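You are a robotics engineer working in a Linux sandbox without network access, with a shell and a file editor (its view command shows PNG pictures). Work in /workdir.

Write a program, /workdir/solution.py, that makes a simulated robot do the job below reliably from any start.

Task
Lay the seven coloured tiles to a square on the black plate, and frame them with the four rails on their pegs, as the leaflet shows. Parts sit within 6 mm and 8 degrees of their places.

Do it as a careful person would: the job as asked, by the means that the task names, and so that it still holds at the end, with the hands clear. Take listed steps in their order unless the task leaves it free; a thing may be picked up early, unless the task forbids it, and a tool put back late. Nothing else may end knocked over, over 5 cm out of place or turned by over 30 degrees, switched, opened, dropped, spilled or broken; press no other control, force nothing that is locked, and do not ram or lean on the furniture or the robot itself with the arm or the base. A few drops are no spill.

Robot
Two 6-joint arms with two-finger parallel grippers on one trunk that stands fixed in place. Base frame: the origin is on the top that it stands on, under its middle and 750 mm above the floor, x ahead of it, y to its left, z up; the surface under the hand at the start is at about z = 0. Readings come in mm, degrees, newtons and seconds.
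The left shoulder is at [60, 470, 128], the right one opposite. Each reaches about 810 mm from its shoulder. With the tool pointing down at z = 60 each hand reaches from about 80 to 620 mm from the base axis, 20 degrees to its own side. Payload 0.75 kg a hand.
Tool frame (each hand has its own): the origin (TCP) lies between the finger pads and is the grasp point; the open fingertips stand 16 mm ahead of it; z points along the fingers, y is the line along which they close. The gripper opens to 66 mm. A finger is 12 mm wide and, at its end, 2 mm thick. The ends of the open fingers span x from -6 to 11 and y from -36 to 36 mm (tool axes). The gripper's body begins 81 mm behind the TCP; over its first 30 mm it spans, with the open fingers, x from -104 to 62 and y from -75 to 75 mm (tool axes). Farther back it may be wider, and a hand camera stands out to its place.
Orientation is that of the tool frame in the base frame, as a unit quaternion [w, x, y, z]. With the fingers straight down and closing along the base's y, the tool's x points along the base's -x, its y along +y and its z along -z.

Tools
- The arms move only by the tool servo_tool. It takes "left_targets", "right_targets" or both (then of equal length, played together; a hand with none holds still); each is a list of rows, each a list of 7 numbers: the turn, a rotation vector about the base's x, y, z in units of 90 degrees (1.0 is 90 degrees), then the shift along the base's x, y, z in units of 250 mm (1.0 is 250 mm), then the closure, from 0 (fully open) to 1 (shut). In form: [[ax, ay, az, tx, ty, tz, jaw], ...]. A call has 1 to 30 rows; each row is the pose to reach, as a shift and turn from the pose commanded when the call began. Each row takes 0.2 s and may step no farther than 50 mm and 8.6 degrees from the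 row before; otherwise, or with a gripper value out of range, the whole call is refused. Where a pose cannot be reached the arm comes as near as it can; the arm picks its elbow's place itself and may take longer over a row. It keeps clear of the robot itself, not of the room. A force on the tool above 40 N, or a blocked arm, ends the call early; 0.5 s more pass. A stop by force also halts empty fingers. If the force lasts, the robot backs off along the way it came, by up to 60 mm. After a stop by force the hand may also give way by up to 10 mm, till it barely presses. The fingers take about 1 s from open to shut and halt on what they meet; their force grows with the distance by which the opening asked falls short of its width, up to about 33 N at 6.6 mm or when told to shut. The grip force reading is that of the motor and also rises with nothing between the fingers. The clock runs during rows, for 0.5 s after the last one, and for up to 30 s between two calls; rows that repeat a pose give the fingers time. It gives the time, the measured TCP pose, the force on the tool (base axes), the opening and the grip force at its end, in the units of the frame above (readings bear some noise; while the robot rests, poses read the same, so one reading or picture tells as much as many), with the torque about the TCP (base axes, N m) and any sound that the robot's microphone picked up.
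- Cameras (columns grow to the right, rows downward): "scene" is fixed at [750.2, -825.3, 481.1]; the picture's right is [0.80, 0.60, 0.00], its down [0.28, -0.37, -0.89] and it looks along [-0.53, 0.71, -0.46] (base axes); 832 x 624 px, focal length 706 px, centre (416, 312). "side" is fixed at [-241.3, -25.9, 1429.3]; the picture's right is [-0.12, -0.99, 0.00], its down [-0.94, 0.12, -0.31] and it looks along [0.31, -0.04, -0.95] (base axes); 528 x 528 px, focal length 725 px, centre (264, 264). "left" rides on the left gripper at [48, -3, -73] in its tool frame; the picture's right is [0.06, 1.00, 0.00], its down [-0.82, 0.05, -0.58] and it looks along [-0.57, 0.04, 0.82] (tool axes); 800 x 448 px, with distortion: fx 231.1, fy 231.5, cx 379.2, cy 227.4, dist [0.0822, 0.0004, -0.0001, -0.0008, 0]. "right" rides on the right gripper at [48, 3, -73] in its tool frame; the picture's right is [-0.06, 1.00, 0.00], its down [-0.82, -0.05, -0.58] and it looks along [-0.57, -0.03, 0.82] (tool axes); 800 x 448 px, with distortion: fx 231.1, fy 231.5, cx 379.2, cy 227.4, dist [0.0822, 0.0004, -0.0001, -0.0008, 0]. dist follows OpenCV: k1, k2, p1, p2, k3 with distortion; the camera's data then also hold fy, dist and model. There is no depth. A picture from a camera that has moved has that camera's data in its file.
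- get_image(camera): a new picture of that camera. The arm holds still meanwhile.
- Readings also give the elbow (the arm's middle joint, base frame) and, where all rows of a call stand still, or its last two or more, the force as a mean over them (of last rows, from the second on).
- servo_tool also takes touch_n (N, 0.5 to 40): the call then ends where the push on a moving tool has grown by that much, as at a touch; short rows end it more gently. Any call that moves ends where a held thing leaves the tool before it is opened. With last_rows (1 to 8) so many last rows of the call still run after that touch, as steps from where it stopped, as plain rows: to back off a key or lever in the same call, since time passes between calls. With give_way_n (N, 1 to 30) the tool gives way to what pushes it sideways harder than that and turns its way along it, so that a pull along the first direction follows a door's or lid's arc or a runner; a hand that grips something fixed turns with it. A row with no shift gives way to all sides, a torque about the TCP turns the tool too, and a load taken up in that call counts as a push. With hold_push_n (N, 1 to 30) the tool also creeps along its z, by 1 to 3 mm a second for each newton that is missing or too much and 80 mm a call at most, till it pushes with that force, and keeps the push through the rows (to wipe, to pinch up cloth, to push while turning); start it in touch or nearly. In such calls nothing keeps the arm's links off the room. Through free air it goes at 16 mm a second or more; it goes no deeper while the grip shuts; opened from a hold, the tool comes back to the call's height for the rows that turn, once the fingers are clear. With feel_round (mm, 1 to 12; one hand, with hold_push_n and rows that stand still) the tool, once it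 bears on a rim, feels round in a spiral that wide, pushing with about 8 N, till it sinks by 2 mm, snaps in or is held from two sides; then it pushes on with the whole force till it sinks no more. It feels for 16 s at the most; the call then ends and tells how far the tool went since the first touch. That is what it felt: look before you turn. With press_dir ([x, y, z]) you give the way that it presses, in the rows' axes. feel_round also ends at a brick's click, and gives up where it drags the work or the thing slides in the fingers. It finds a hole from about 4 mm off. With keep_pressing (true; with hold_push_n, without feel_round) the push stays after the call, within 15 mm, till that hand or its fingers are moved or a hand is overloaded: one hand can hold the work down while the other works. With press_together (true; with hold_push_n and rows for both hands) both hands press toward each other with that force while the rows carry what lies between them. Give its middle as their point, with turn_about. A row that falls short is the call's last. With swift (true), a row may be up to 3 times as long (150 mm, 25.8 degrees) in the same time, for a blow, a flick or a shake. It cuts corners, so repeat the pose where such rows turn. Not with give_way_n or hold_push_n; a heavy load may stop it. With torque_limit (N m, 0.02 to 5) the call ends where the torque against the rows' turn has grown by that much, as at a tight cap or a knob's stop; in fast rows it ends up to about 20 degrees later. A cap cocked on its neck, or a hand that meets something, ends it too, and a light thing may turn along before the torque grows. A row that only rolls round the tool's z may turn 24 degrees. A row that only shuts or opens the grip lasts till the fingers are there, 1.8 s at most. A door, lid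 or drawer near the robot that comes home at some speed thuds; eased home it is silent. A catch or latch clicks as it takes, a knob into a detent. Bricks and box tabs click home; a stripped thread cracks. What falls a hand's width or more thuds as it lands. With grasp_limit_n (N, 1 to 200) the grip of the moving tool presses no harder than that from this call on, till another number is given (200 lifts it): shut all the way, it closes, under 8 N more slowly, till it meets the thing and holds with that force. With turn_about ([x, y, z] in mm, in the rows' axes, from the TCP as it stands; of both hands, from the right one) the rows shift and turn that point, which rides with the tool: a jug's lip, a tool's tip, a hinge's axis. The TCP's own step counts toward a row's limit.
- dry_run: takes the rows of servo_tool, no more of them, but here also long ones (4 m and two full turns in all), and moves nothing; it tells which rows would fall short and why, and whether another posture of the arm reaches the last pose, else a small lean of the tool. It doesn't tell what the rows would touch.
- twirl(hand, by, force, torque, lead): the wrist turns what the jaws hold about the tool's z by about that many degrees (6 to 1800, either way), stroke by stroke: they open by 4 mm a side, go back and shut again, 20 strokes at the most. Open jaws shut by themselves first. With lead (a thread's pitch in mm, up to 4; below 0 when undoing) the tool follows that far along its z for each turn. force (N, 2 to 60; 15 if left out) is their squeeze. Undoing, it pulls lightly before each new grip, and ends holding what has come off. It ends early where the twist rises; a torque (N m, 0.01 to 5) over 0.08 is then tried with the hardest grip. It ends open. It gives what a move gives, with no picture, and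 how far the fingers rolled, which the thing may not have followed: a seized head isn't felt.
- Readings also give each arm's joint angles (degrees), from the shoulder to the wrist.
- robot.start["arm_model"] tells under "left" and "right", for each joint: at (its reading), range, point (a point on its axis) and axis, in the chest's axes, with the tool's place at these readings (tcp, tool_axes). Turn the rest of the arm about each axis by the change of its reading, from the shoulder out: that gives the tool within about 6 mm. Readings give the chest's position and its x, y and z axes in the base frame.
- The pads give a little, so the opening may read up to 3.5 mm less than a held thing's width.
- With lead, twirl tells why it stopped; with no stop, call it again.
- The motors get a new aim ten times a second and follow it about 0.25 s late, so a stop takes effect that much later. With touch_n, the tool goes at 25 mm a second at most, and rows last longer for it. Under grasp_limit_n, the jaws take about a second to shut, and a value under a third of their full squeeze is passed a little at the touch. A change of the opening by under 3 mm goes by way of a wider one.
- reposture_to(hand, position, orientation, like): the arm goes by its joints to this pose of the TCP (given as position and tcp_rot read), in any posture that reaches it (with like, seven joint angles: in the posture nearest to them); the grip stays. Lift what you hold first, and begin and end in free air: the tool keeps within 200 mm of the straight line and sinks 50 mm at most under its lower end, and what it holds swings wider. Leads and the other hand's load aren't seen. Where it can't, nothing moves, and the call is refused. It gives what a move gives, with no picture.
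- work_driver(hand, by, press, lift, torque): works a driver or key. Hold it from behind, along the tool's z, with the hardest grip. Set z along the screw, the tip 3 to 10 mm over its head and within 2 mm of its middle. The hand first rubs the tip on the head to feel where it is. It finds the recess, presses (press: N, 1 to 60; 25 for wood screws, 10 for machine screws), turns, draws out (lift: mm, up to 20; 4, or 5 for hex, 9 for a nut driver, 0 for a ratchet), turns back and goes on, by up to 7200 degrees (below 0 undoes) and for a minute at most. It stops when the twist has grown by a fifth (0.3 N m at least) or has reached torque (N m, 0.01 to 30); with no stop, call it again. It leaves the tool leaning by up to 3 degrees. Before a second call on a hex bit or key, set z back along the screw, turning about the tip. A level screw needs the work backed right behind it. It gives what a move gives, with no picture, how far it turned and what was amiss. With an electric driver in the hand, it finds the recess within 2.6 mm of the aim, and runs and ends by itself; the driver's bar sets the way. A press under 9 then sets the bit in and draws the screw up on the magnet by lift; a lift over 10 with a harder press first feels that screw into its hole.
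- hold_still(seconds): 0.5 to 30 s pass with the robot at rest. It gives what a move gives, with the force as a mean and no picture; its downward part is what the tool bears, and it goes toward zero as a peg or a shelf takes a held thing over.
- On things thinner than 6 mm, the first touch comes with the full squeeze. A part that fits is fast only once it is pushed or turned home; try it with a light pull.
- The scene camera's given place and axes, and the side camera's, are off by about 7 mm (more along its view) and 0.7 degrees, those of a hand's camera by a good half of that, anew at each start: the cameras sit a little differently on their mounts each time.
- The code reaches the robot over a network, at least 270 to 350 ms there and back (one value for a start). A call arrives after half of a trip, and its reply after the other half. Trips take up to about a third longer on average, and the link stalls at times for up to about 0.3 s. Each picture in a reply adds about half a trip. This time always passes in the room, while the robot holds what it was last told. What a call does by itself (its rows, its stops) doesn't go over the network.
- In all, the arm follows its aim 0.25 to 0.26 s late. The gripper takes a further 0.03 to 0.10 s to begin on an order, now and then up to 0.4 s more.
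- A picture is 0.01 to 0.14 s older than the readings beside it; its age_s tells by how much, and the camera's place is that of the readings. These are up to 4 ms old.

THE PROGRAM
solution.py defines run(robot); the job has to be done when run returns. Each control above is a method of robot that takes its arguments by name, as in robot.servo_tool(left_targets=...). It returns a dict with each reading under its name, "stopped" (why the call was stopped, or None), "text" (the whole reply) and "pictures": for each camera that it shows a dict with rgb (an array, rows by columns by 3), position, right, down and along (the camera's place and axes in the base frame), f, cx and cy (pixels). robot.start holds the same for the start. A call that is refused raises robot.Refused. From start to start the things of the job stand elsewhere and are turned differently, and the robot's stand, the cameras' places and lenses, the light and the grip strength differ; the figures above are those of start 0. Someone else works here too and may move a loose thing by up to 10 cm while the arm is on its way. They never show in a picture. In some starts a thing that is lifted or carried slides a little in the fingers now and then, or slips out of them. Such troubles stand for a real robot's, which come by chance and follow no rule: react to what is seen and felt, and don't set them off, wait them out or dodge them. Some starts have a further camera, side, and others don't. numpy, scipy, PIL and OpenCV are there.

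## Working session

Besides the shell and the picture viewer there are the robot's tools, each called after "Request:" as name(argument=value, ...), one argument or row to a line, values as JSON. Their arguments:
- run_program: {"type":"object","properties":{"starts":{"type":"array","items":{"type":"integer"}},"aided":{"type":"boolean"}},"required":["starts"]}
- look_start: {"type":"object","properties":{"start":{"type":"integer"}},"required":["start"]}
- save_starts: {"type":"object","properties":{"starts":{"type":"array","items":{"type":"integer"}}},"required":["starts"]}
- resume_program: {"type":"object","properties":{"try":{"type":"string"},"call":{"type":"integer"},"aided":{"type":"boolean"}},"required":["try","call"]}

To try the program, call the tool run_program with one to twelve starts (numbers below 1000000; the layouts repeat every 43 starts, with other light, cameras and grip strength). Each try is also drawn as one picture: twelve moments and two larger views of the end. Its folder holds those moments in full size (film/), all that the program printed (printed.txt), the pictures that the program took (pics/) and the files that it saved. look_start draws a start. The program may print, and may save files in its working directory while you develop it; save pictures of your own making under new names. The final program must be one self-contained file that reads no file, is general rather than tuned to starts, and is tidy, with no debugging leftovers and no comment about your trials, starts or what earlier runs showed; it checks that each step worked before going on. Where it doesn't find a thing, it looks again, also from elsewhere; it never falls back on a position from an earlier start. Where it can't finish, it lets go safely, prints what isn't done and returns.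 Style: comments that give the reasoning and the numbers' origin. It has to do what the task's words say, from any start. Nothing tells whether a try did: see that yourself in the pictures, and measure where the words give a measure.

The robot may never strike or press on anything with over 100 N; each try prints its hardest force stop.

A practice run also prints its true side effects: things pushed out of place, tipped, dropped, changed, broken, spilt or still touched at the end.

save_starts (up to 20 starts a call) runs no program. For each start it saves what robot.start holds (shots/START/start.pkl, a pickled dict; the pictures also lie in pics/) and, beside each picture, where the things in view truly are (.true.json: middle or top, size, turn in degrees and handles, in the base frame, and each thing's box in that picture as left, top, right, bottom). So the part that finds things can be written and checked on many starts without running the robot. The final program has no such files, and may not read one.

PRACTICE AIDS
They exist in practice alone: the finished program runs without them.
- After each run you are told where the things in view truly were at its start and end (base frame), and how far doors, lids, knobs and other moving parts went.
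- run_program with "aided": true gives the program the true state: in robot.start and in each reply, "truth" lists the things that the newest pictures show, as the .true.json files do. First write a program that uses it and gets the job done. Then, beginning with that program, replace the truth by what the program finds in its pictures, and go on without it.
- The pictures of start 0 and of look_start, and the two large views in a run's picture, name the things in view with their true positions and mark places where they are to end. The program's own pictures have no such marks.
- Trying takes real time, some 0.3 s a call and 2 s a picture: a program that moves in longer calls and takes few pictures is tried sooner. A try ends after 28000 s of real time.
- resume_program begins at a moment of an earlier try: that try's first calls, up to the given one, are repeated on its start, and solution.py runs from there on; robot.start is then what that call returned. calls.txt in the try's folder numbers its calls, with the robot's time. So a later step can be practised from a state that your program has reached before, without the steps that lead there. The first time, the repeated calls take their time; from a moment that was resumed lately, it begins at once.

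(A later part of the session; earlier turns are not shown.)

Request:
run_program(
  starts=[12,20,25,26,27,28,30,31,32,37,39,41],
)

```text
start 12: the program ran to its end; ended at 1308 s after 615 calls; force stops 0; side effects: none; picture: runs/034_start12/film.png
truly, at the start (base frame, mm): frame rail middle [2.0, -267.0, 6.0], turned 58.0 degrees; frame rail middle [315.0, -310.0, 16.0], turned -90.0 degrees; frame rail middle [365.0, -310.0, 16.0], turned -90.0 degrees; frame rail middle [242.0, -281.0, 16.0], turned -56.0 degrees; large triangle tile middle [135.0, 187.0, 3.0], turned 80.0 degrees; large triangle tile middle [415.0, 226.0, 3.0], turned -115.0 degrees; small triangle tile middle [199.0, 91.0, 3.0], turned 76.0 degrees; small triangle tile middle [294.0, 156.0, 3.0], turned 77.0 degrees; parallelogram tile middle [108.0, -289.0, 3.0], turned 177.0 degrees; medium triangle tile middle [304.0, 79.0, 3.0], turned -104.0 degrees; square tile middle [87.0, -50.0, 3.0], turned 68.0 degrees; frame plate middle [280.0, -75.0, 11.0], turned -90.0 degrees; tangram leaflet middle [545.0, -90.0, 133.0], turned -90.0 degrees; colour reader middle [250.0, -525.0, 14.0], turned -90.0 degrees; colour reader switch middle [285.0, -567.0, 33.0], turned to -12.0 degrees (shut -12.0, open 12.0); read button middle [216.0, -567.0, 34.0], slid to -0.0 (shut 0.0, open 3.0)
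truly, at the end (base frame, mm): frame rail middle [207.0, -83.0, 20.0], turned -90.0 degrees; frame rail middle [354.0, -65.0, 20.0], turned 90.0 degrees; frame rail middle [289.0, -147.0, 20.0], turned -180.0 degrees; frame rail middle [271.0, -1.0, 20.0], turned 0.0 degrees; large triangle tile middle [341.0, -78.0, 17.0], turned -141.0 degrees; large triangle tile middle [279.0, -135.0, 17.0], turned 129.0 degrees; small triangle tile middle [314.0, -14.0, 17.0], turned -141.0 degrees; small triangle tile middle [252.0, -74.0, 17.0], turned -141.0 degrees; parallelogram tile middle [234.0, -91.0, 17.0], turned 174.0 degrees; medium triangle tile middle [237.0, -28.0, 17.0], turned 128.0 degrees; square tile middle [281.0, -44.0, 17.0], turned 45.0 degrees; colour reader middle [250.0, -525.0, 14.0], turned -90.0 degrees; colour reader switch middle [285.0, -567.0, 33.0], turned to -12.0 degrees (shut -12.0, open 12.0); wooden cube middle [345.0, 465.0, 15.0], turned -55.0 degrees; read button middle [216.0, -567.0, 34.0], slid to -0.0 (shut 0.0, open 3.0); tangram tray middle [225.0, 375.0, 5.0], turned -90.0 degrees
truly, parts that move: colour reader switch turns from -12 (shut) to 12 (open) degrees: -12 at the start, -12 to -12 on the way, -12 at the end; read button slides from 0 (shut) to 3 (open) mm: -0 at the start, -0 to -0 on the way, -0 at the end; posting box lid turns from 0 (shut) to 105 (open) degrees: -0 at the start, -0 to -0 on the way, -0 at the end; turntable switch turns from -12 (shut) to 12 (open) degrees: -12 at the start, -12 to -12 on the way, -12 at the end
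Looking again, since a rail is no longer where it was.
The square is laid and framed.

start 20: the program ran to its end; ended at 1604 s after 702 calls; force stops 0; side effects: none; picture: runs/034_start20/film.png
truly, at the start (base frame, mm): frame rail middle [109.0, -302.0, 6.0], turned -58.0 degrees; frame rail middle [365.0, -210.0, 16.0], turned -90.0 degrees; frame rail middle [415.0, -210.0, 16.0], turned -90.0 degrees; frame rail middle [191.0, -131.0, 6.0], turned 12.0 degrees; large triangle tile middle [225.0, 252.0, 3.0], turned 165.0 degrees; large triangle tile middle [469.0, 301.0, 3.0], turned -87.0 degrees; small triangle tile middle [148.0, -44.0, 3.0], turned -120.0 degrees; small triangle tile middle [340.0, 309.0, 3.0], turned -72.0 degrees; parallelogram tile middle [216.0, -205.0, 3.0], turned 103.0 degrees; medium triangle tile middle [376.0, 196.0, 3.0], turned -73.0 degrees; square tile middle [161.0, 78.0, 3.0], turned -32.0 degrees; frame plate middle [330.0, 25.0, 11.0], turned -90.0 degrees; tangram leaflet middle [601.0, -10.0, 133.0], turned -89.0 degrees; rail board middle [390.0, -210.0, 5.0], turned -90.0 degrees; colour reader middle [300.0, -425.0, 14.0], turned -90.0 degrees; read button middle [266.0, -467.0, 34.0], slid to -0.0 (shut 0.0, open 3.0)
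truly, at the end (base frame, mm): frame rail middle [257.0, 16.0, 20.0], turned -90.0 degrees; frame rail middle [404.0, 33.0, 20.0], turned 90.0 degrees; frame rail middle [340.0, -49.0, 20.0], turned 180.0 degrees; frame rail middle [322.0, 98.0, 20.0], turned 180.0 degrees; large triangle tile middle [391.0, 20.0, 17.0], turned -141.0 degrees; large triangle tile middle [329.0, -36.0, 17.0], turned 129.0 degrees; small triangle tile middle [365.0, 86.0, 17.0], turned -141.0 degrees; small triangle tile middle [302.0, 25.0, 17.0], turned -142.0 degrees; parallelogram tile middle [284.0, 8.0, 17.0], turned 173.0 degrees; medium triangle tile middle [287.0, 71.0, 17.0], turned 128.0 degrees; square tile middle [332.0, 55.0, 17.0], turned -46.0 degrees; read button middle [266.0, -467.0, 34.0], slid to -0.0 (shut 0.0, open 3.0); colour reader switch middle [335.0, -467.0, 33.0], turned to -12.0 degrees (shut -12.0, open 12.0); colour reader middle [300.0, -425.0, 14.0], turned -90.0 degrees; tangram tray middle [275.0, 475.0, 5.0], turned -90.0 degrees; wooden cube middle [415.0, 425.0, 15.0], turned -78.0 degrees
truly, parts that move: read button slides from 0 (shut) to 3 (open) mm: -0 at the start, -0 to -0 on the way, -0 at the end; colour reader switch turns from -12 (shut) to 12 (open) degrees: -12 at the start, -12 to -12 on the way, -12 at the end; timer start button slides from 0 (shut) to 3 (open) mm: -0 at the start, -0 to -0 on the way, -0 at the end; turntable switch turns from -12 (shut) to 12 (open) degrees: -12 at the start, -12 to -12 on the way, -12 at the end
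Looking again, since the fingers did not close on the blue tile.
The square is laid and framed.

start 25: the program ran to its end; ended at 1345 s after 613 calls; force stops 0; side effects: none; picture: runs/034_start25/film.png
truly, at the start (base frame, mm): frame rail middle [494.0, -286.0, 6.0], turned 37.0 degrees; frame rail middle [49.0, -220.0, 6.0], turned -106.0 degrees; frame rail middle [365.0, -210.0, 16.0], turned -90.0 degrees; frame rail middle [417.0, -139.0, 16.0], turned -95.0 degrees; large triangle tile middle [115.0, 280.0, 3.0], turned 106.0 degrees; large triangle tile middle [318.0, 318.0, 3.0], turned -80.0 degrees; small triangle tile middle [130.0, -130.0, 3.0], turned -180.0 degrees; small triangle tile middle [198.0, 170.0, 3.0], turned 6.0 degrees; parallelogram tile middle [185.0, -271.0, 3.0], turned -83.0 degrees; medium triangle tile middle [82.0, 131.0, 3.0], turned 149.0 degrees; square tile middle [108.0, -2.0, 3.0], turned -16.0 degrees; frame plate middle [280.0, 25.0, 11.0], turned -90.0 degrees; tangram leaflet middle [553.0, 40.0, 133.0], turned -90.0 degrees; rail board middle [340.0, -210.0, 5.0], turned -90.0 degrees; turntable switch middle [399.0, -470.0, 27.0], turned to -12.0 degrees (shut -12.0, open 12.0); colour reader switch middle [285.0, -467.0, 33.0], turned to -12.0 degrees (shut -12.0, open 12.0)
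truly, at the end (base frame, mm): frame rail middle [494.0, -286.0, 6.0], turned 37.0 degrees; frame rail middle [289.0, -48.0, 20.0], turned 180.0 degrees; frame rail middle [354.0, 34.0, 20.0], turned -90.0 degrees; frame rail middle [417.0, -139.0, 16.0], turned -95.0 degrees; large triangle tile middle [341.0, 23.0, 17.0], turned -141.0 degrees; large triangle tile middle [280.0, -35.0, 17.0], turned 128.0 degrees; small triangle tile middle [315.0, 93.0, 17.0], turned -150.0 degrees; small triangle tile middle [282.0, 65.0, 17.0], turned -147.0 degrees; parallelogram tile middle [261.0, 34.0, 17.0], turned -10.0 degrees; medium triangle tile middle [82.0, 131.0, 3.0], turned 149.0 degrees; square tile middle [108.0, -2.0, 3.0], turned -16.0 degrees; colour reader switch middle [285.0, -467.0, 33.0], turned to -12.0 degrees (shut -12.0, open 12.0); read button middle [216.0, -467.0, 34.0], slid to -0.0 (shut 0.0, open 3.0); colour reader middle [250.0, -425.0, 14.0], turned -90.0 degrees; wooden cube middle [365.0, 425.0, 15.0], turned -78.0 degrees; turntable switch middle [399.0, -470.0, 27.0], turned to -12.0 degrees (shut -12.0, open 12.0)
truly, parts that move: turntable switch turns from -12 (shut) to 12 (open) degrees: -12 at the start, -12 to -12 on the way, -12 at the end; colour reader switch turns from -12 (shut) to 12 (open) degrees: -12 at the start, -12 to -12 on the way, -12 at the end; read button slides from 0 (shut) to 3 (open) mm: -0 at the start, -0 to -0 on the way, -0 at the end; timer start button slides from 0 (shut) to 3 (open) mm: -0 at the start, -0 to -0 on the way, -0 at the end
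Looking again, since the right hand was stopped on its way down: stopped in row 13 (right hand): the held thing left the tool; the commanded pose is now the measured one.
Looking again, since the red tile slipped out of the fingers.
Looking again, since the red tile left the proper place.
Looking again, since the fingers did not close on the red tile.
Looking again, since the fingers did not close on the red tile.
Looking again, since the fingers did not close on the red tile.
Looking again, since the fingers did not close on the red tile.
Looking again, since the fingers did not close on the red tile.
Looking again, since the red tile is no longer where it was.
Looking again, since seen from close by, the red tile needs another grasp.
Looking again, since the fingers did not close on the red tile.
Not in place: the red tile, the purple tile, the green tile, a rail, a rail.

start 26: the program ran to its end; ended at 2049 s after 895 calls; force stops 0; side effects: none; picture: runs/034_start26/film.png
truly, at the start (base frame, mm): frame rail middle [315.0, -160.0, 16.0], turned -90.0 degrees; frame rail middle [115.0, -251.0, 6.0], turned -104.0 degrees; frame rail middle [475.0, 192.0, 6.0], turned 91.0 degrees; frame rail middle [527.0, -253.0, 6.0], turned -139.0 degrees; large triangle tile middle [201.0, 325.0, 3.0], turned -173.0 degrees; large triangle tile middle [336.0, 368.0, 3.0], turned -91.0 degrees; small triangle tile middle [209.0, -86.0, 3.0], turned 75.0 degrees; small triangle tile middle [595.0, 332.0, 3.0], turned 77.0 degrees; parallelogram tile middle [236.0, -218.0, 3.0], turned -82.0 degrees; medium triangle tile middle [281.0, 225.0, 3.0], turned -82.0 degrees; square tile middle [172.0, 98.0, 3.0], turned 1.0 degrees; rail board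 middle [390.0, -160.0, 5.0], turned -90.0 degrees; frame plate middle [330.0, 75.0, 11.0], turned -90.0 degrees; tangram leaflet middle [603.0, 44.0, 133.0], turned -88.0 degrees; colour reader middle [300.0, -375.0, 14.0], turned -90.0 degrees; colour reader switch middle [335.0, -417.0, 33.0], turned to -12.0 degrees (shut -12.0, open 12.0)
truly, at the end (base frame, mm): frame rail middle [404.0, 82.0, 20.0], turned -90.0 degrees; frame rail middle [341.0, -1.0, 20.0], turned -179.0 degrees; frame rail middle [258.0, 63.0, 20.0], turned 90.0 degrees; frame rail middle [322.0, 145.0, 20.0], turned 0.0 degrees; large triangle tile middle [392.0, 69.0, 17.0], turned -141.0 degrees; large triangle tile middle [330.0, 12.0, 17.0], turned 129.0 degrees; small triangle tile middle [365.0, 135.0, 17.0], turned -141.0 degrees; small triangle tile middle [304.0, 74.0, 17.0], turned -141.0 degrees; parallelogram tile middle [286.0, 56.0, 17.0], turned -6.0 degrees; medium triangle tile middle [288.0, 118.0, 17.0], turned 130.0 degrees; square tile middle [333.0, 104.0, 17.0], turned -45.0 degrees; read button middle [266.0, -417.0, 34.0], slid to -0.0 (shut 0.0, open 3.0); colour reader switch middle [335.0, -417.0, 33.0], turned to -12.0 degrees (shut -12.0, open 12.0); colour reader middle [300.0, -375.0, 14.0], turned -90.0 degrees; tangram tray middle [275.0, 525.0, 5.0], turned -90.0 degrees; wooden cube middle [415.0, 475.0, 15.0], turned -78.0 degrees
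truly, parts that move: colour reader switch turns from -12 (shut) to 12 (open) degrees: -12 at the start, -12 to -12 on the way, -12 at the end; read button slides from 0 (shut) to 3 (open) mm: -0 at the start, -0 to -0 on the way, -0 at the end; turntable switch turns from -12 (shut) to 12 (open) degrees: -12 at the start, -12 to -12 on the way, -12 at the end; timer start button slides from 0 (shut) to 3 (open) mm: -0 at the start, -0 to -0 on the way, -0 at the end; turntable plate turns from 0 (shut) to 360 (open) degrees: -0 at the start, -0 to -0 on the way, -0 at the end
Looking again, since the left hand was stopped on its way down: stopped in row 10 (left hand): the held thing left the tool; the commanded pose is now the measured one.
Looking again, since the pink tile slipped out of the fingers.
Looking again, since the tiles do not close up enough for the last rails.
The square is laid and framed.

start 27: the program ran to its end; ended at 1772 s after 792 calls; force stops 0; side effects: none; picture: runs/034_start27/film.png
truly, at the start (base frame, mm): frame rail middle [312.0, -232.0, 16.0], turned -89.0 degrees; frame rail middle [362.0, -231.0, 16.0], turned -89.0 degrees; frame rail middle [412.0, -230.0, 16.0], turned -89.0 degrees; frame rail middle [552.0, -257.0, 11.0], turned -179.0 degrees; large triangle tile middle [165.0, 278.0, 3.0], turned 25.0 degrees; large triangle tile middle [480.0, 285.0, 3.0], turned -92.0 degrees; small triangle tile middle [220.0, -203.0, 3.0], turned -71.0 degrees; small triangle tile middle [295.0, 311.0, 3.0], turned -51.0 degrees; parallelogram tile middle [192.0, -288.0, 3.0], turned -110.0 degrees; medium triangle tile middle [360.0, 187.0, 3.0], turned -66.0 degrees; square tile middle [149.0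, 108.0, 3.0], turned 43.0 degrees; frame plate middle [330.0, 25.0, 11.0], turned -90.0 degrees; rail board middle [387.0, -231.0, 5.0], turned -89.0 degrees; colour reader middle [300.0, -425.0, 14.0], turned -90.0 degrees; colour reader switch middle [335.0, -467.0, 33.0], turned to -12.0 degrees (shut -12.0, open 12.0); read button middle [266.0, -467.0, 34.0], slid to -0.0 (shut 0.0, open 3.0)
truly, at the end (base frame, mm): frame rail middle [340.0, -49.0, 20.0], turned -180.0 degrees; frame rail middle [404.0, 34.0, 20.0], turned -90.0 degrees; frame rail middle [322.0, 98.0, 20.0], turned 0.0 degrees; frame rail middle [257.0, 15.0, 20.0], turned -90.0 degrees; large triangle tile middle [391.0, 22.0, 17.0], turned -141.0 degrees; large triangle tile middle [330.0, -36.0, 17.0], turned 129.0 degrees; small triangle tile middle [365.0, 87.0, 17.0], turned -141.0 degrees; small triangle tile middle [304.0, 25.0, 17.0], turned -142.0 degrees; parallelogram tile middle [286.0, 7.0, 17.0], turned -7.0 degrees; medium triangle tile middle [287.0, 71.0, 17.0], turned 130.0 degrees; square tile middle [333.0, 57.0, 17.0], turned 45.0 degrees; read button middle [266.0, -467.0, 34.0], slid to -0.0 (shut 0.0, open 3.0); colour reader switch middle [335.0, -467.0, 33.0], turned to -12.0 degrees (shut -12.0, open 12.0); colour reader middle [300.0, -425.0, 14.0], turned -90.0 degrees; tangram tray middle [275.0, 475.0, 5.0], turned -90.0 degrees; wooden cube middle [415.0, 425.0, 15.0], turned -78.0 degrees
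truly, parts that move: colour reader switch turns from -12 (shut) to 12 (open) degrees: -12 at the start, -12 to -12 on the way, -12 at the end; read button slides from 0 (shut) to 3 (open) mm: -0 at the start, -0 to -0 on the way, -0 at the end; timer start button slides from 0 (shut) to 3 (open) mm: -0 at the start, -0 to -0 on the way, -0 at the end; turntable switch turns from -12 (shut) to 12 (open) degrees: -12 at the start, -12 to -12 on the way, -12 at the end; turntable plate turns from 0 (shut) to 360 (open) degrees: -0 at the start, -0 to -0 on the way, -0 at the end
Looking again, since a rail does not go onto its pegs.
The square is laid and framed.

start 28: the program ran to its end; ended at 1290 s after 612 calls; force stops 0; side effects: none; picture: runs/034_start28/film.png
truly, at the start (base frame, mm): frame rail middle [258.0, -212.0, 16.0], turned -95.0 degrees; frame rail middle [307.0, -216.0, 16.0], turned -95.0 degrees; frame rail middle [357.0, -220.0, 16.0], turned -95.0 degrees; frame rail middle [407.0, -224.0, 16.0], turned -95.0 degrees; large triangle tile middle [187.0, 325.0, 3.0], turned -89.0 degrees; large triangle tile middle [397.0, 323.0, 3.0], turned 14.0 degrees; small triangle tile middle [151.0, -208.0, 3.0], turned -119.0 degrees; small triangle tile middle [124.0, 155.0, 3.0], turned 6.0 degrees; parallelogram tile middle [41.0, -304.0, 3.0], turned -123.0 degrees; medium triangle tile middle [276.0, 213.0, 3.0], turned -89.0 degrees; square tile middle [284.0, 324.0, 3.0], turned 71.0 degrees; rail board middle [332.0, -218.0, 5.0], turned -95.0 degrees; frame plate middle [280.0, 25.0, 11.0], turned -90.0 degrees; tangram leaflet middle [545.0, 10.0, 133.0], turned -90.0 degrees; colour reader middle [250.0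, -425.0, 14.0], turned -90.0 degrees; colour reader switch middle [285.0, -467.0, 33.0], turned to -12.0 degrees (shut -12.0, open 12.0)
truly, at the end (base frame, mm): frame rail middle [354.0, 34.0, 20.0], turned -90.0 degrees; frame rail middle [289.0, -49.0, 20.0], turned 180.0 degrees; frame rail middle [271.0, 98.0, 20.0], turned 0.0 degrees; frame rail middle [207.0, 16.0, 20.0], turned 90.0 degrees; large triangle tile middle [341.0, 21.0, 17.0], turned -141.0 degrees; large triangle tile middle [279.0, -36.0, 17.0], turned 129.0 degrees; small triangle tile middle [314.0, 86.0, 17.0], turned -141.0 degrees; small triangle tile middle [253.0, 25.0, 17.0], turned -141.0 degrees; parallelogram tile middle [235.0, 8.0, 17.0], turned 173.0 degrees; medium triangle tile middle [237.0, 71.0, 17.0], turned 129.0 degrees; square tile middle [282.0, 56.0, 17.0], turned 45.0 degrees; colour reader switch middle [285.0, -467.0, 33.0], turned to -12.0 degrees (shut -12.0, open 12.0); read button middle [216.0, -467.0, 34.0], slid to -0.0 (shut 0.0, open 3.0); colour reader middle [250.0, -425.0, 14.0], turned -90.0 degrees; tangram tray middle [225.0, 475.0, 5.0], turned -90.0 degrees; wooden cube middle [365.0, 425.0, 15.0], turned -78.0 degrees
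truly, parts that move: colour reader switch turns from -12 (shut) to 12 (open) degrees: -12 at the start, -12 to -12 on the way, -12 at the end; read button slides from 0 (shut) to 3 (open) mm: -0 at the start, -0 to -0 on the way, -0 at the end; turntable switch turns from -12 (shut) to 12 (open) degrees: -12 at the start, -12 to -12 on the way, -12 at the end; timer start button slides from 0 (shut) to 3 (open) mm: -0 at the start, -0 to -0 on the way, -0 at the end
Looking again, since seen from close by, the yellow tile needs another grasp.
The square is laid and framed.

start 30: the program ran to its end; ended at 1686 s after 790 calls; force stops 0; side effects: none; picture: runs/034_start30/film.png
truly, at the start (base frame, mm): frame rail middle [312.0, -160.0, 16.0], turned -77.0 degrees; frame rail middle [363.0, -107.0, 16.0], turned -90.0 degrees; frame rail middle [411.0, -192.0, 16.0], turned -92.0 degrees; frame rail middle [463.0, -107.0, 16.0], turned -90.0 degrees; large triangle tile middle [160.0, 355.0, 3.0], turned -87.0 degrees; large triangle tile middle [424.0, 418.0, 3.0], turned -92.0 degrees; small triangle tile middle [158.0, 9.0, 3.0], turned -7.0 degrees; small triangle tile middle [276.0, 414.0, 3.0], turned -107.0 degrees; parallelogram tile middle [103.0, -143.0, 3.0], turned 105.0 degrees; medium triangle tile middle [334.0, 307.0, 3.0], turned -81.0 degrees; square tile middle [116.0, 210.0, 3.0], turned 74.0 degrees; rail board middle [388.0, -107.0, 5.0], turned -90.0 degrees; frame plate middle [330.0, 125.0, 11.0], turned -90.0 degrees; colour reader middle [300.0, -325.0, 14.0], turned -90.0 degrees; tangram leaflet middle [602.0, 190.0, 133.0], turned -89.0 degrees; colour reader switch middle [335.0, -367.0, 33.0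], turned to -12.0 degrees (shut -12.0, open 12.0)
truly, at the end (base frame, mm): frame rail middle [321.0, 198.0, 20.0], turned -180.0 degrees; frame rail middle [404.0, 134.0, 20.0], turned -90.0 degrees; frame rail middle [340.0, 51.0, 20.0], turned 180.0 degrees; frame rail middle [257.0, 116.0, 20.0], turned 90.0 degrees; large triangle tile middle [391.0, 120.0, 17.0], turned -141.0 degrees; large triangle tile middle [329.0, 64.0, 17.0], turned 129.0 degrees; small triangle tile middle [364.0, 184.0, 17.0], turned -141.0 degrees; small triangle tile middle [302.0, 122.0, 17.0], turned 141.0 degrees; parallelogram tile middle [284.0, 107.0, 17.0], turned -7.0 degrees; medium triangle tile middle [286.0, 170.0, 17.0], turned 130.0 degrees; square tile middle [331.0, 155.0, 17.0], turned 135.0 degrees; read button middle [266.0, -367.0, 34.0], slid to -0.0 (shut 0.0, open 3.0); timer start button middle [230.0, -489.0, 28.0], slid to -0.0 (shut 0.0, open 3.0); colour reader switch middle [335.0, -367.0, 33.0], turned to -12.0 degrees (shut -12.0, open 12.0); timer reset button middle [230.0, -533.0, 28.0], slid to -0.0 (shut 0.0, open 3.0); puzzle timer middle [245.0, -510.0, 11.0], turned -90.0 degrees
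truly, parts that move: colour reader switch turns from -12 (shut) to 12 (open) degrees: -12 at the start, -12 to -12 on the way, -12 at the end; read button slides from 0 (shut) to 3 (open) mm: -0 at the start, -0 to -0 on the way, -0 at the end; timer start button slides from 0 (shut) to 3 (open) mm: -0 at the start, -0 to -0 on the way, -0 at the end; timer reset button slides from 0 (shut) to 3 (open) mm: -0 at the start, -0 to -0 on the way, -0 at the end; turntable switch turns from -12 (shut) to 12 (open) degrees: -12 at the start, -12 to -12 on the way, -12 at the end; turntable plate turns from 0 (shut) to 360 (open) degrees: -0 at the start, -0 to -0 on the way, -0 at the end
Looking again, since the orange tile slipped out of the fingers.
Looking again, since the left hand was stopped on its way down: stopped in row 8 (left hand): the held thing left the tool; the commanded pose is now the measured one.
Looking again, since the orange tile slipped out of the fingers.
Looking again, since the orange tile left the proper place.
Looking again, since the red tile slipped out of the fingers.
Looking again, since the red tile slipped out of the fingers.
The square is laid and framed.

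start 31: the program ran to its end; ended at 1644 s after 733 calls; force stops 0; side effects: none; picture: runs/034_start31/film.png
truly, at the start (base frame, mm): frame rail middle [381.0, -194.0, 16.0], turned -91.0 degrees; frame rail middle [319.0, -190.0, 16.0], turned 100.0 degrees; frame rail middle [544.0, -256.0, 6.0], turned 180.0 degrees; frame rail middle [114.0, 14.0, 6.0], turned 105.0 degrees; large triangle tile middle [134.0, 162.0, 3.0], turned 104.0 degrees; large triangle tile middle [425.0, 364.0, 3.0], turned -110.0 degrees; small triangle tile middle [220.0, -211.0, 3.0], turned -3.0 degrees; small triangle tile middle [297.0, 227.0, 3.0], turned -149.0 degrees; parallelogram tile middle [77.0, -149.0, 3.0], turned -23.0 degrees; medium triangle tile middle [387.0, 244.0, 3.0], turned -88.0 degrees; square tile middle [209.0, -74.0, 3.0], turned -13.0 degrees; frame plate middle [330.0, 75.0, 11.0], turned -90.0 degrees; rail board middle [375.0, -152.0, 5.0], turned -93.0 degrees; tangram leaflet middle [600.0, 75.0, 133.0], turned -88.0 degrees; colour reader switch middle [335.0, -417.0, 33.0], turned to -12.0 degrees (shut -12.0, open 12.0); read button middle [266.0, -417.0, 34.0], slid to -0.0 (shut 0.0, open 3.0)
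truly, at the end (base frame, mm): frame rail middle [404.0, 84.0, 20.0], turned -90.0 degrees; frame rail middle [339.0, 1.0, 20.0], turned 0.0 degrees; frame rail middle [321.0, 148.0, 20.0], turned 0.0 degrees; frame rail middle [257.0, 66.0, 20.0], turned -90.0 degrees; large triangle tile middle [391.0, 70.0, 17.0], turned -141.0 degrees; large triangle tile middle [328.0, 14.0, 17.0], turned 129.0 degrees; small triangle tile middle [364.0, 135.0, 17.0], turned -141.0 degrees; small triangle tile middle [302.0, 75.0, 17.0], turned -141.0 degrees; parallelogram tile middle [284.0, 58.0, 17.0], turned -6.0 degrees; medium triangle tile middle [287.0, 120.0, 17.0], turned 129.0 degrees; square tile middle [331.0, 105.0, 17.0], turned 45.0 degrees; read button middle [266.0, -417.0, 34.0], slid to -0.0 (shut 0.0, open 3.0); colour reader switch middle [335.0, -417.0, 33.0], turned to -12.0 degrees (shut -12.0, open 12.0); colour reader middle [300.0, -375.0, 14.0], turned -90.0 degrees; timer start button middle [230.0, -539.0, 28.0], slid to -0.0 (shut 0.0, open 3.0); tangram tray middle [275.0, 525.0, 5.0], turned -90.0 degrees
truly, parts that move: colour reader switch turns from -12 (shut) to 12 (open) degrees: -12 at the start, -12 to -12 on the way, -12 at the end; read button slides from 0 (shut) to 3 (open) mm: -0 at the start, -0 to -0 on the way, -0 at the end; timer start button slides from 0 (shut) to 3 (open) mm: -0 at the start, -0 to -0 on the way, -0 at the end; timer reset button slides from 0 (shut) to 3 (open) mm: -0 at the start, -0 to -0 on the way, -0 at the end; turntable switch turns from -12 (shut) to 12 (open) degrees: -12 at the start, -12 to -12 on the way, -12 at the end; turntable plate turns from 0 (shut) to 360 (open) degrees: -0 at the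 start, -0 to -0 on the way, -0 at the end
Looking again, since a rail does not go onto its pegs.
The square is laid and framed.

start 32: the program ran to its end; ended at 1399 s after 640 calls; force stops 0; side effects: none; picture: runs/034_start32/film.png
truly, at the start (base frame, mm): frame rail middle [312.0, -241.0, 16.0], turned 87.0 degrees; frame rail middle [365.0, -260.0, 16.0], turned -90.0 degrees; frame rail middle [415.0, -260.0, 16.0], turned -90.0 degrees; frame rail middle [502.0, -343.0, 12.0], turned -83.0 degrees; large triangle tile middle [145.0, 263.0, 3.0], turned -150.0 degrees; large triangle tile middle [441.0, 285.0, 3.0], turned -91.0 degrees; small triangle tile middle [137.0, 122.0, 3.0], turned -153.0 degrees; small triangle tile middle [320.0, 290.0, 3.0], turned -102.0 degrees; parallelogram tile middle [205.0, -303.0, 3.0], turned -58.0 degrees; medium triangle tile middle [327.0, 120.0, 3.0], turned -85.0 degrees; square tile middle [148.0, 28.0, 3.0], turned 5.0 degrees; frame plate middle [330.0, -25.0, 11.0], turned -90.0 degrees; rail board middle [390.0, -260.0, 5.0], turned -90.0 degrees; tangram leaflet middle [604.0, -31.0, 133.0], turned -91.0 degrees; colour reader middle [300.0, -475.0, 14.0], turned -90.0 degrees; colour reader switch middle [335.0, -517.0, 33.0], turned to -12.0 degrees (shut -12.0, open 12.0)
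truly, at the end (base frame, mm): 
truly, parts that move: colour reader switch turns from -12 (shut) to 12 (open) degrees: -12 at the start, -12 to -12 on the way, -12 at the end; read button slides from 0 (shut) to 3 (open) mm: -0 at the start, -0 to -0 on the way, -0 at the end; turntable switch turns from -12 (shut) to 12 (open) degrees: -12 at the start, -12 to -12 on the way, -12 at the end; turntable plate turns from 0 (shut) to 360 (open) degrees: -0 at the start, -0 to -0 on the way, -0 at the end
Looking again, since the right hand was stopped on its way down: stopped in row 12 (right hand): the held thing left the tool; the commanded pose is now the measured one.
Looking again, since a rail slipped out of the fingers.
Looking again, since the green tile slipped out of the fingers.
The square is laid and framed.

start 37: the program ran to its end; ended at 1779 s after 795 calls; force stops 0; side effects: none; picture: runs/034_start37/film.png
truly, at the start (base frame, mm): frame rail middle [298.0, -247.0, 16.0], turned -87.0 degrees; frame rail middle [84.0, -330.0, 6.0], turned 152.0 degrees; frame rail middle [398.0, -243.0, 16.0], turned -87.0 degrees; frame rail middle [453.0, -285.0, 16.0], turned -88.0 degrees; large triangle tile middle [237.0, 235.0, 3.0], turned -176.0 degrees; large triangle tile middle [434.0, 262.0, 3.0], turned -79.0 degrees; small triangle tile middle [166.0, -62.0, 3.0], turned 58.0 degrees; small triangle tile middle [452.0, 309.0, 3.0], turned 140.0 degrees; parallelogram tile middle [224.0, -213.0, 3.0], turned 14.0 degrees; medium triangle tile middle [322.0, 140.0, 3.0], turned -91.0 degrees; square tile middle [102.0, 79.0, 3.0], turned 154.0 degrees; frame plate middle [330.0, -25.0, 11.0], turned -90.0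 degrees; rail board middle [373.0, -244.0, 5.0], turned -87.0 degrees; colour reader middle [300.0, -475.0, 14.0], turned -90.0 degrees; colour reader switch middle [335.0, -517.0, 33.0], turned to -12.0 degrees (shut -12.0, open 12.0); turntable switch middle [449.0, -520.0, 27.0], turned to -12.0 degrees (shut -12.0, open 12.0)
truly, at the end (base frame, mm): frame rail middle [404.0, -16.0, 20.0], turned -90.0 degrees; frame rail middle [257.0, -34.0, 20.0], turned 90.0 degrees; frame rail middle [339.0, -99.0, 20.0], turned -180.0 degrees; frame rail middle [321.0, 48.0, 20.0], turned 180.0 degrees; large triangle tile middle [391.0, -29.0, 17.0], turned -141.0 degrees; large triangle tile middle [329.0, -86.0, 17.0], turned 129.0 degrees; small triangle tile middle [364.0, 34.0, 17.0], turned -141.0 degrees; small triangle tile middle [302.0, -25.0, 17.0], turned -141.0 degrees; parallelogram tile middle [284.0, -43.0, 17.0], turned -7.0 degrees; medium triangle tile middle [286.0, 20.0, 17.0], turned 129.0 degrees; square tile middle [331.0, 5.0, 17.0], turned 135.0 degrees; read button middle [266.0, -517.0, 34.0], slid to -0.0 (shut 0.0, open 3.0); colour reader middle [300.0, -475.0, 14.0], turned -90.0 degrees; colour reader switch middle [335.0, -517.0, 33.0], turned to -12.0 degrees (shut -12.0, open 12.0); tangram tray middle [275.0, 425.0, 5.0], turned -90.0 degrees; wooden cube middle [415.0, 375.0, 15.0], turned -78.0 degrees
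truly, parts that move: colour reader switch turns from -12 (shut) to 12 (open) degrees: -12 at the start, -12 to -12 on the way, -12 at the end; turntable switch turns from -12 (shut) to 12 (open) degrees: -12 at the start, -12 to -12 on the way, -12 at the end; read button slides from 0 (shut) to 3 (open) mm: -0 at the start, -0 to -0 on the way, -0 at the end; turntable plate turns from 0 (shut) to 360 (open) degrees: -0 at the start, -0 to -0 on the way, -0 at the end
Looking again, since the yellow tile has slid too far in the fingers.
Looking again, since seen from close by, the yellow tile needs another grasp.
Looking again, since seen from close by, a rail needs another grasp.
The square is laid and framed.

start 39: the program ran to its end; ended at 2011 s after 916 calls; force stops 0; side effects: none; picture: runs/034_start39/film.png
truly, at the start (base frame, mm): frame rail middle [25.0, -113.0, 6.0], turned 151.0 degrees; frame rail middle [273.0, -210.0, 16.0], turned 41.0 degrees; frame rail middle [361.0, -245.0, 16.0], turned -90.0 degrees; frame rail middle [435.0, -297.0, 16.0], turned -125.0 degrees; large triangle tile middle [89.0, 293.0, 3.0], turned -18.0 degrees; large triangle tile middle [320.0, 321.0, 3.0], turned -169.0 degrees; small triangle tile middle [165.0, -190.0, 3.0], turned -102.0 degrees; small triangle tile middle [534.0, 282.0, 3.0], turned 33.0 degrees; parallelogram tile middle [49.0, -288.0, 3.0], turned -22.0 degrees; medium triangle tile middle [324.0, 196.0, 3.0], turned -105.0 degrees; square tile middle [171.0, 185.0, 3.0], turned -166.0 degrees; frame plate middle [280.0, 25.0, 11.0], turned -90.0 degrees; tangram leaflet middle [545.0, 10.0, 133.0], turned -90.0 degrees; rail board middle [340.0, -210.0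, 5.0], turned -90.0 degrees; colour reader middle [250.0, -425.0, 14.0], turned -90.0 degrees; colour reader switch middle [285.0, -467.0, 33.0], turned to -12.0 degrees (shut -12.0, open 12.0)
truly, at the end (base frame, mm): frame rail middle [207.0, 16.0, 20.0], turned -90.0 degrees; frame rail middle [354.0, 34.0, 20.0], turned -90.0 degrees; frame rail middle [271.0, 99.0, 20.0], turned -180.0 degrees; frame rail middle [290.0, -48.0, 20.0], turned -180.0 degrees; large triangle tile middle [341.0, 21.0, 17.0], turned -141.0 degrees; large triangle tile middle [279.0, -36.0, 17.0], turned 129.0 degrees; small triangle tile middle [314.0, 84.0, 17.0], turned -141.0 degrees; small triangle tile middle [251.0, 21.0, 17.0], turned 142.0 degrees; parallelogram tile middle [234.0, 8.0, 17.0], turned -5.0 degrees; medium triangle tile middle [236.0, 72.0, 17.0], turned 129.0 degrees; square tile middle [281.0, 55.0, 17.0], turned -135.0 degrees; colour reader switch middle [285.0, -467.0, 33.0], turned to -12.0 degrees (shut -12.0, open 12.0); read button middle [216.0, -467.0, 34.0], slid to -0.0 (shut 0.0, open 3.0); colour reader middle [250.0, -425.0, 14.0], turned -90.0 degrees; tangram tray middle [225.0, 475.0, 5.0], turned -90.0 degrees; wooden cube middle [365.0, 425.0, 15.0], turned -78.0 degrees
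truly, parts that move: colour reader switch turns from -12 (shut) to 12 (open) degrees: -12 at the start, -12 to -12 on the way, -12 at the end; read button slides from 0 (shut) to 3 (open) mm: -0 at the start, -0 to -0 on the way, -0 at the end; turntable switch turns from -12 (shut) to 12 (open) degrees: -12 at the start, -12 to -12 on the way, -12 at the end; timer start button slides from 0 (shut) to 3 (open) mm: -0 at the start, -0 to -0 on the way, -0 at the end; turntable plate turns from 0 (shut) to 360 (open) degrees: -0 at the start, -0 to -0 on the way, -0 at the end
Looking again, since a rail slipped out of the fingers.
Looking again, since the pink tile slipped out of the fingers.
Looking again, since the orange tile slipped out of the fingers.
Looking again, since the right hand was stopped on its way down: stopped in row 6 (right hand): the held thing left the tool; the commanded pose is now the measured one.
Looking again, since the red tile slipped out of the fingers.
The square is laid and framed.

start 41: the program ran to its end; ended at 1411 s after 642 calls; force stops 0; side effects: none; picture: runs/034_start41/film.png
truly, at the start (base frame, mm): frame rail middle [400.0, -219.0, 16.0], turned 93.0 degrees; frame rail middle [362.0, -245.0, 16.0], turned -89.0 degrees; frame rail middle [598.0, -346.0, 6.0], turned -40.0 degrees; frame rail middle [462.0, -244.0, 16.0], turned -89.0 degrees; large triangle tile middle [117.0, 258.0, 3.0], turned 117.0 degrees; large triangle tile middle [459.0, 259.0, 3.0], turned -107.0 degrees; small triangle tile middle [218.0, -257.0, 3.0], turned 162.0 degrees; small triangle tile middle [288.0, 256.0, 3.0], turned -53.0 degrees; parallelogram tile middle [149.0, -270.0, 3.0], turned -6.0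 degrees; medium triangle tile middle [361.0, 136.0, 3.0], turned -88.0 degrees; square tile middle [131.0, 7.0, 3.0], turned 104.0 degrees; frame plate middle [330.0, -25.0, 11.0], turned -90.0 degrees; tangram leaflet middle [595.0, -40.0, 133.0], turned -90.0 degrees; rail board middle [387.0, -245.0, 5.0], turned -89.0 degrees; colour reader middle [300.0, -475.0, 14.0], turned -90.0 degrees; read button middle [266.0, -517.0, 34.0], slid to -0.0 (shut 0.0, open 3.0)
truly, at the end (base frame, mm): frame rail middle [339.0, -98.0, 20.0], turned 0.0 degrees; frame rail middle [403.0, -16.0, 20.0], turned 90.0 degrees; frame rail middle [257.0, -34.0, 20.0], turned 90.0 degrees; frame rail middle [321.0, 48.0, 20.0], turned 180.0 degrees; large triangle tile middle [391.0, -29.0, 17.0], turned -141.0 degrees; large triangle tile middle [328.0, -86.0, 17.0], turned 129.0 degrees; small triangle tile middle [365.0, 35.0, 17.0], turned -141.0 degrees; small triangle tile middle [302.0, -25.0, 17.0], turned -141.0 degrees; parallelogram tile middle [284.0, -42.0, 17.0], turned -7.0 degrees; medium triangle tile middle [287.0, 21.0, 17.0], turned 128.0 degrees; square tile middle [331.0, 6.0, 17.0], turned 45.0 degrees; read button middle [266.0, -517.0, 34.0], slid to -0.0 (shut 0.0, open 3.0); colour reader middle [300.0, -475.0, 14.0], turned -90.0 degrees; colour reader switch middle [335.0, -517.0, 33.0], turned to -12.0 degrees (shut -12.0, open 12.0); tangram tray middle [275.0, 425.0, 5.0], turned -90.0 degrees; wooden cube middle [395.0, 515.0, 15.0], turned -55.0 degrees
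truly, parts that move: read button slides from 0 (shut) to 3 (open) mm: -0 at the start, -0 to -0 on the way, -0 at the end; posting box lid turns from 0 (shut) to 105 (open) degrees: -0 at the start, -0 to -0 on the way, -0 at the end; colour reader switch turns from -12 (shut) to 12 (open) degrees: -12 at the start, -12 to -12 on the way, -12 at the end; turntable switch turns from -12 (shut) to 12 (open) degrees: -12 at the start, -12 to -12 on the way, -12 at the end; turntable plate turns from 0 (shut) to 360 (open) degrees: -0 at the start, -0 to -0 on the way, -0 at the end
The square is laid and framed.
```

View /workdir/runs/034_start25/film.png

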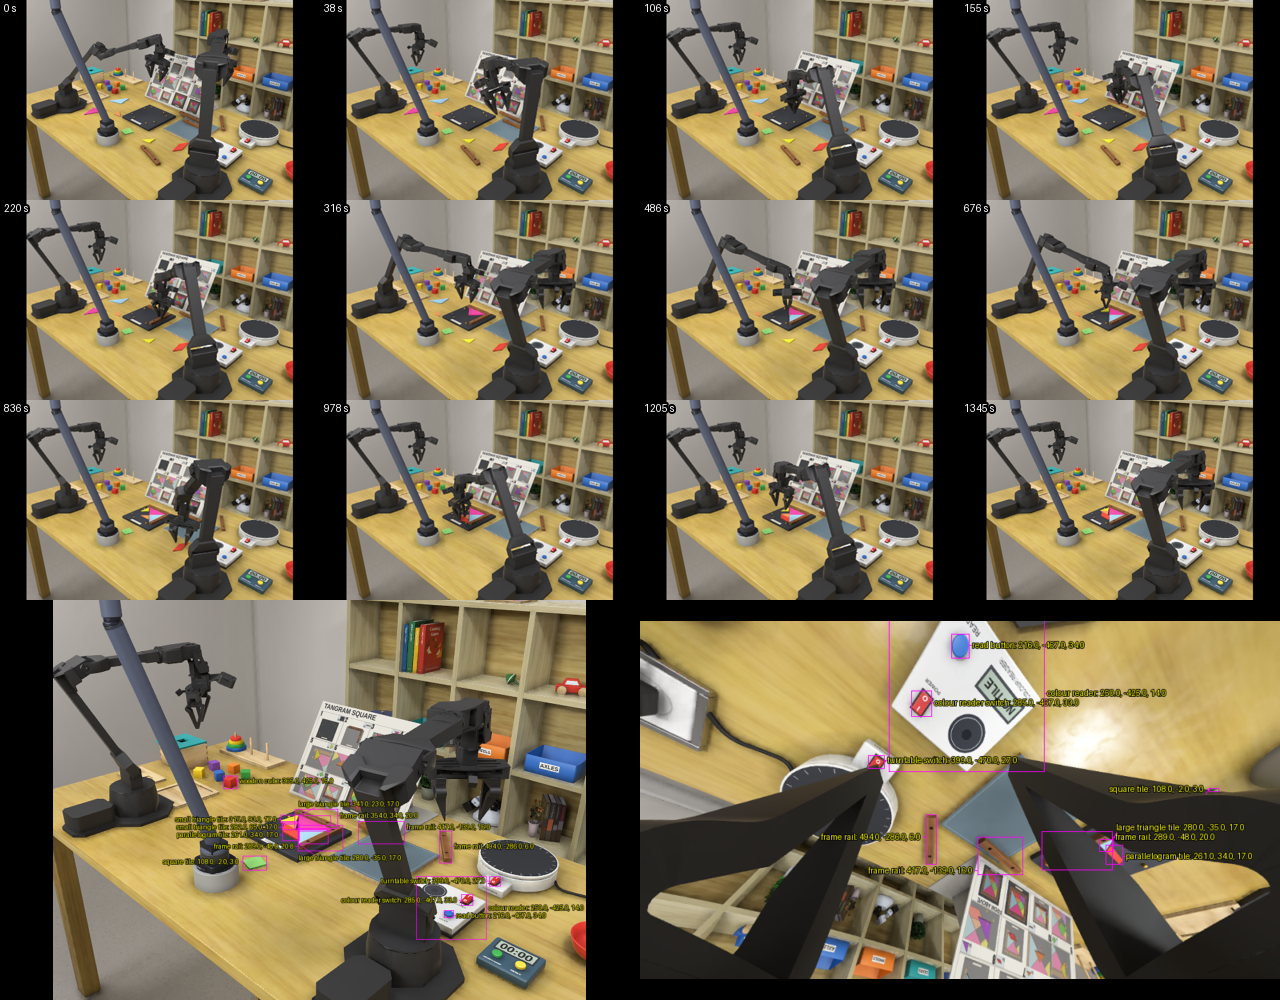

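```bash
cd /workdir && cat dev/nt.sh && grep -n -E "TROUBLE|KEPT|fetch|relocate|closed|inspected red|rake" runs/034_start25/notes.txt | cut -c1-170 | tail -60
```

```text
#!/bin/bash
# usage: nt.sh run from to [pattern to drop]
awk -v a=$2 -v b=$3 '{n=substr($1,2)+0; if(n>=a&&n<=b)print}' /workdir/runs/$1/notes.txt | grep -v -E "${4:-^$}" | cut -c1-${5:-150}
75:[68] KEPT
76:[68] fetch rail right 2.86 1.0
84:[77]   closed 16.8 18.0
109:[96] KEPT
110:[96] fetch rail right 0.0 0.0
116:[104]   closed 16.8 18.0
147:[122] KEPT
148:[122] KEPT
150:[124] fetch pink left 5.81 0.0
156:[133]   closed 61.8 62.46
193:[149] KEPT
270:[192] KEPT
271:[192] fetch blue left 0.0 0.0
277:[201]   closed 61.6 62.46
320:[219] KEPT
381:[247] KEPT
383:[249] relocate yellow right 0.0 0.0 to [140.  80.   0.] 30.0
389:[257]   closed 29.8 30.46
397:[268] fetch yellow left 0.0 0.0
404:[277]   closed 30.0 30.46
453:[293] KEPT
560:[337] KEPT
561:[337] fetch orange left 0.08 0.0
567:[346]   closed 29.8 30.46
622:[363] KEPT
704:[392] KEPT
705:[392] fetch red right 0.0 0.0
712:[401]   closed 30.2 31.6
738:[409] TROUBLE the right hand was stopped on its way down: stopped in row 13 (right hand): the held thing left the tool; the commanded pose is now the measured one
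739:[411] TROUBLE the red tile slipped out of the fingers
789:[421]   inspected red [-12.82   1.97   4.87   5.5 ] 9.42 False
792:[421] TROUBLE the red tile left the proper place
821:[427] KEPT
842:[431] fetch red right 0.26 0.0
863:[440]   closed 0.0 31.6
864:[441] TROUBLE the fingers did not close on the red tile
893:[447] KEPT
914:[451] relocate red right 22.92 1.85 to [ 177.5 -107.5    0. ] 60.0
940:[465]   closed 0.0 31.6
941:[466] TROUBLE the fingers did not close on the red tile
1010:[485] KEPT
1031:[489] relocate red right 24.35 0.35 to [ 177.5 -107.5    0. ] 60.0
1058:[504]   closed 0.0 31.6
1059:[505] TROUBLE the fingers did not close on the red tile
1132:[528] KEPT
1153:[532] relocate red right 24.35 0.35 to [ 177.5 -107.5    0. ] 60.0
1178:[545]   closed 0.0 31.6
1179:[546] TROUBLE the fingers did not close on the red tile
1226:[557] KEPT
1248:[563] relocate red left 24.35 0.35 to [140. 105.   0.] 30.0
1272:[575]   closed 0.0 31.6
1273:[576] TROUBLE the fingers did not close on the red tile
1274:[578] relocate red left 24.35 0.35 to [140. 105.   0.] 30.0
1284:[580] TROUBLE the red tile is no longer where it was
1305:[587] relocate red right 2.03 2.0 to [ 177.5 -107.5    0. ] 60.0
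1316:[590] TROUBLE seen from close by, the red tile needs another grasp
1317:[592] relocate red right 4.13 3.35 to [ 177.5 -107.5    0. ] 60.0
1346:[609]   closed 0.0 31.6
1347:[610] TROUBLE the fingers did not close on the red tile
```

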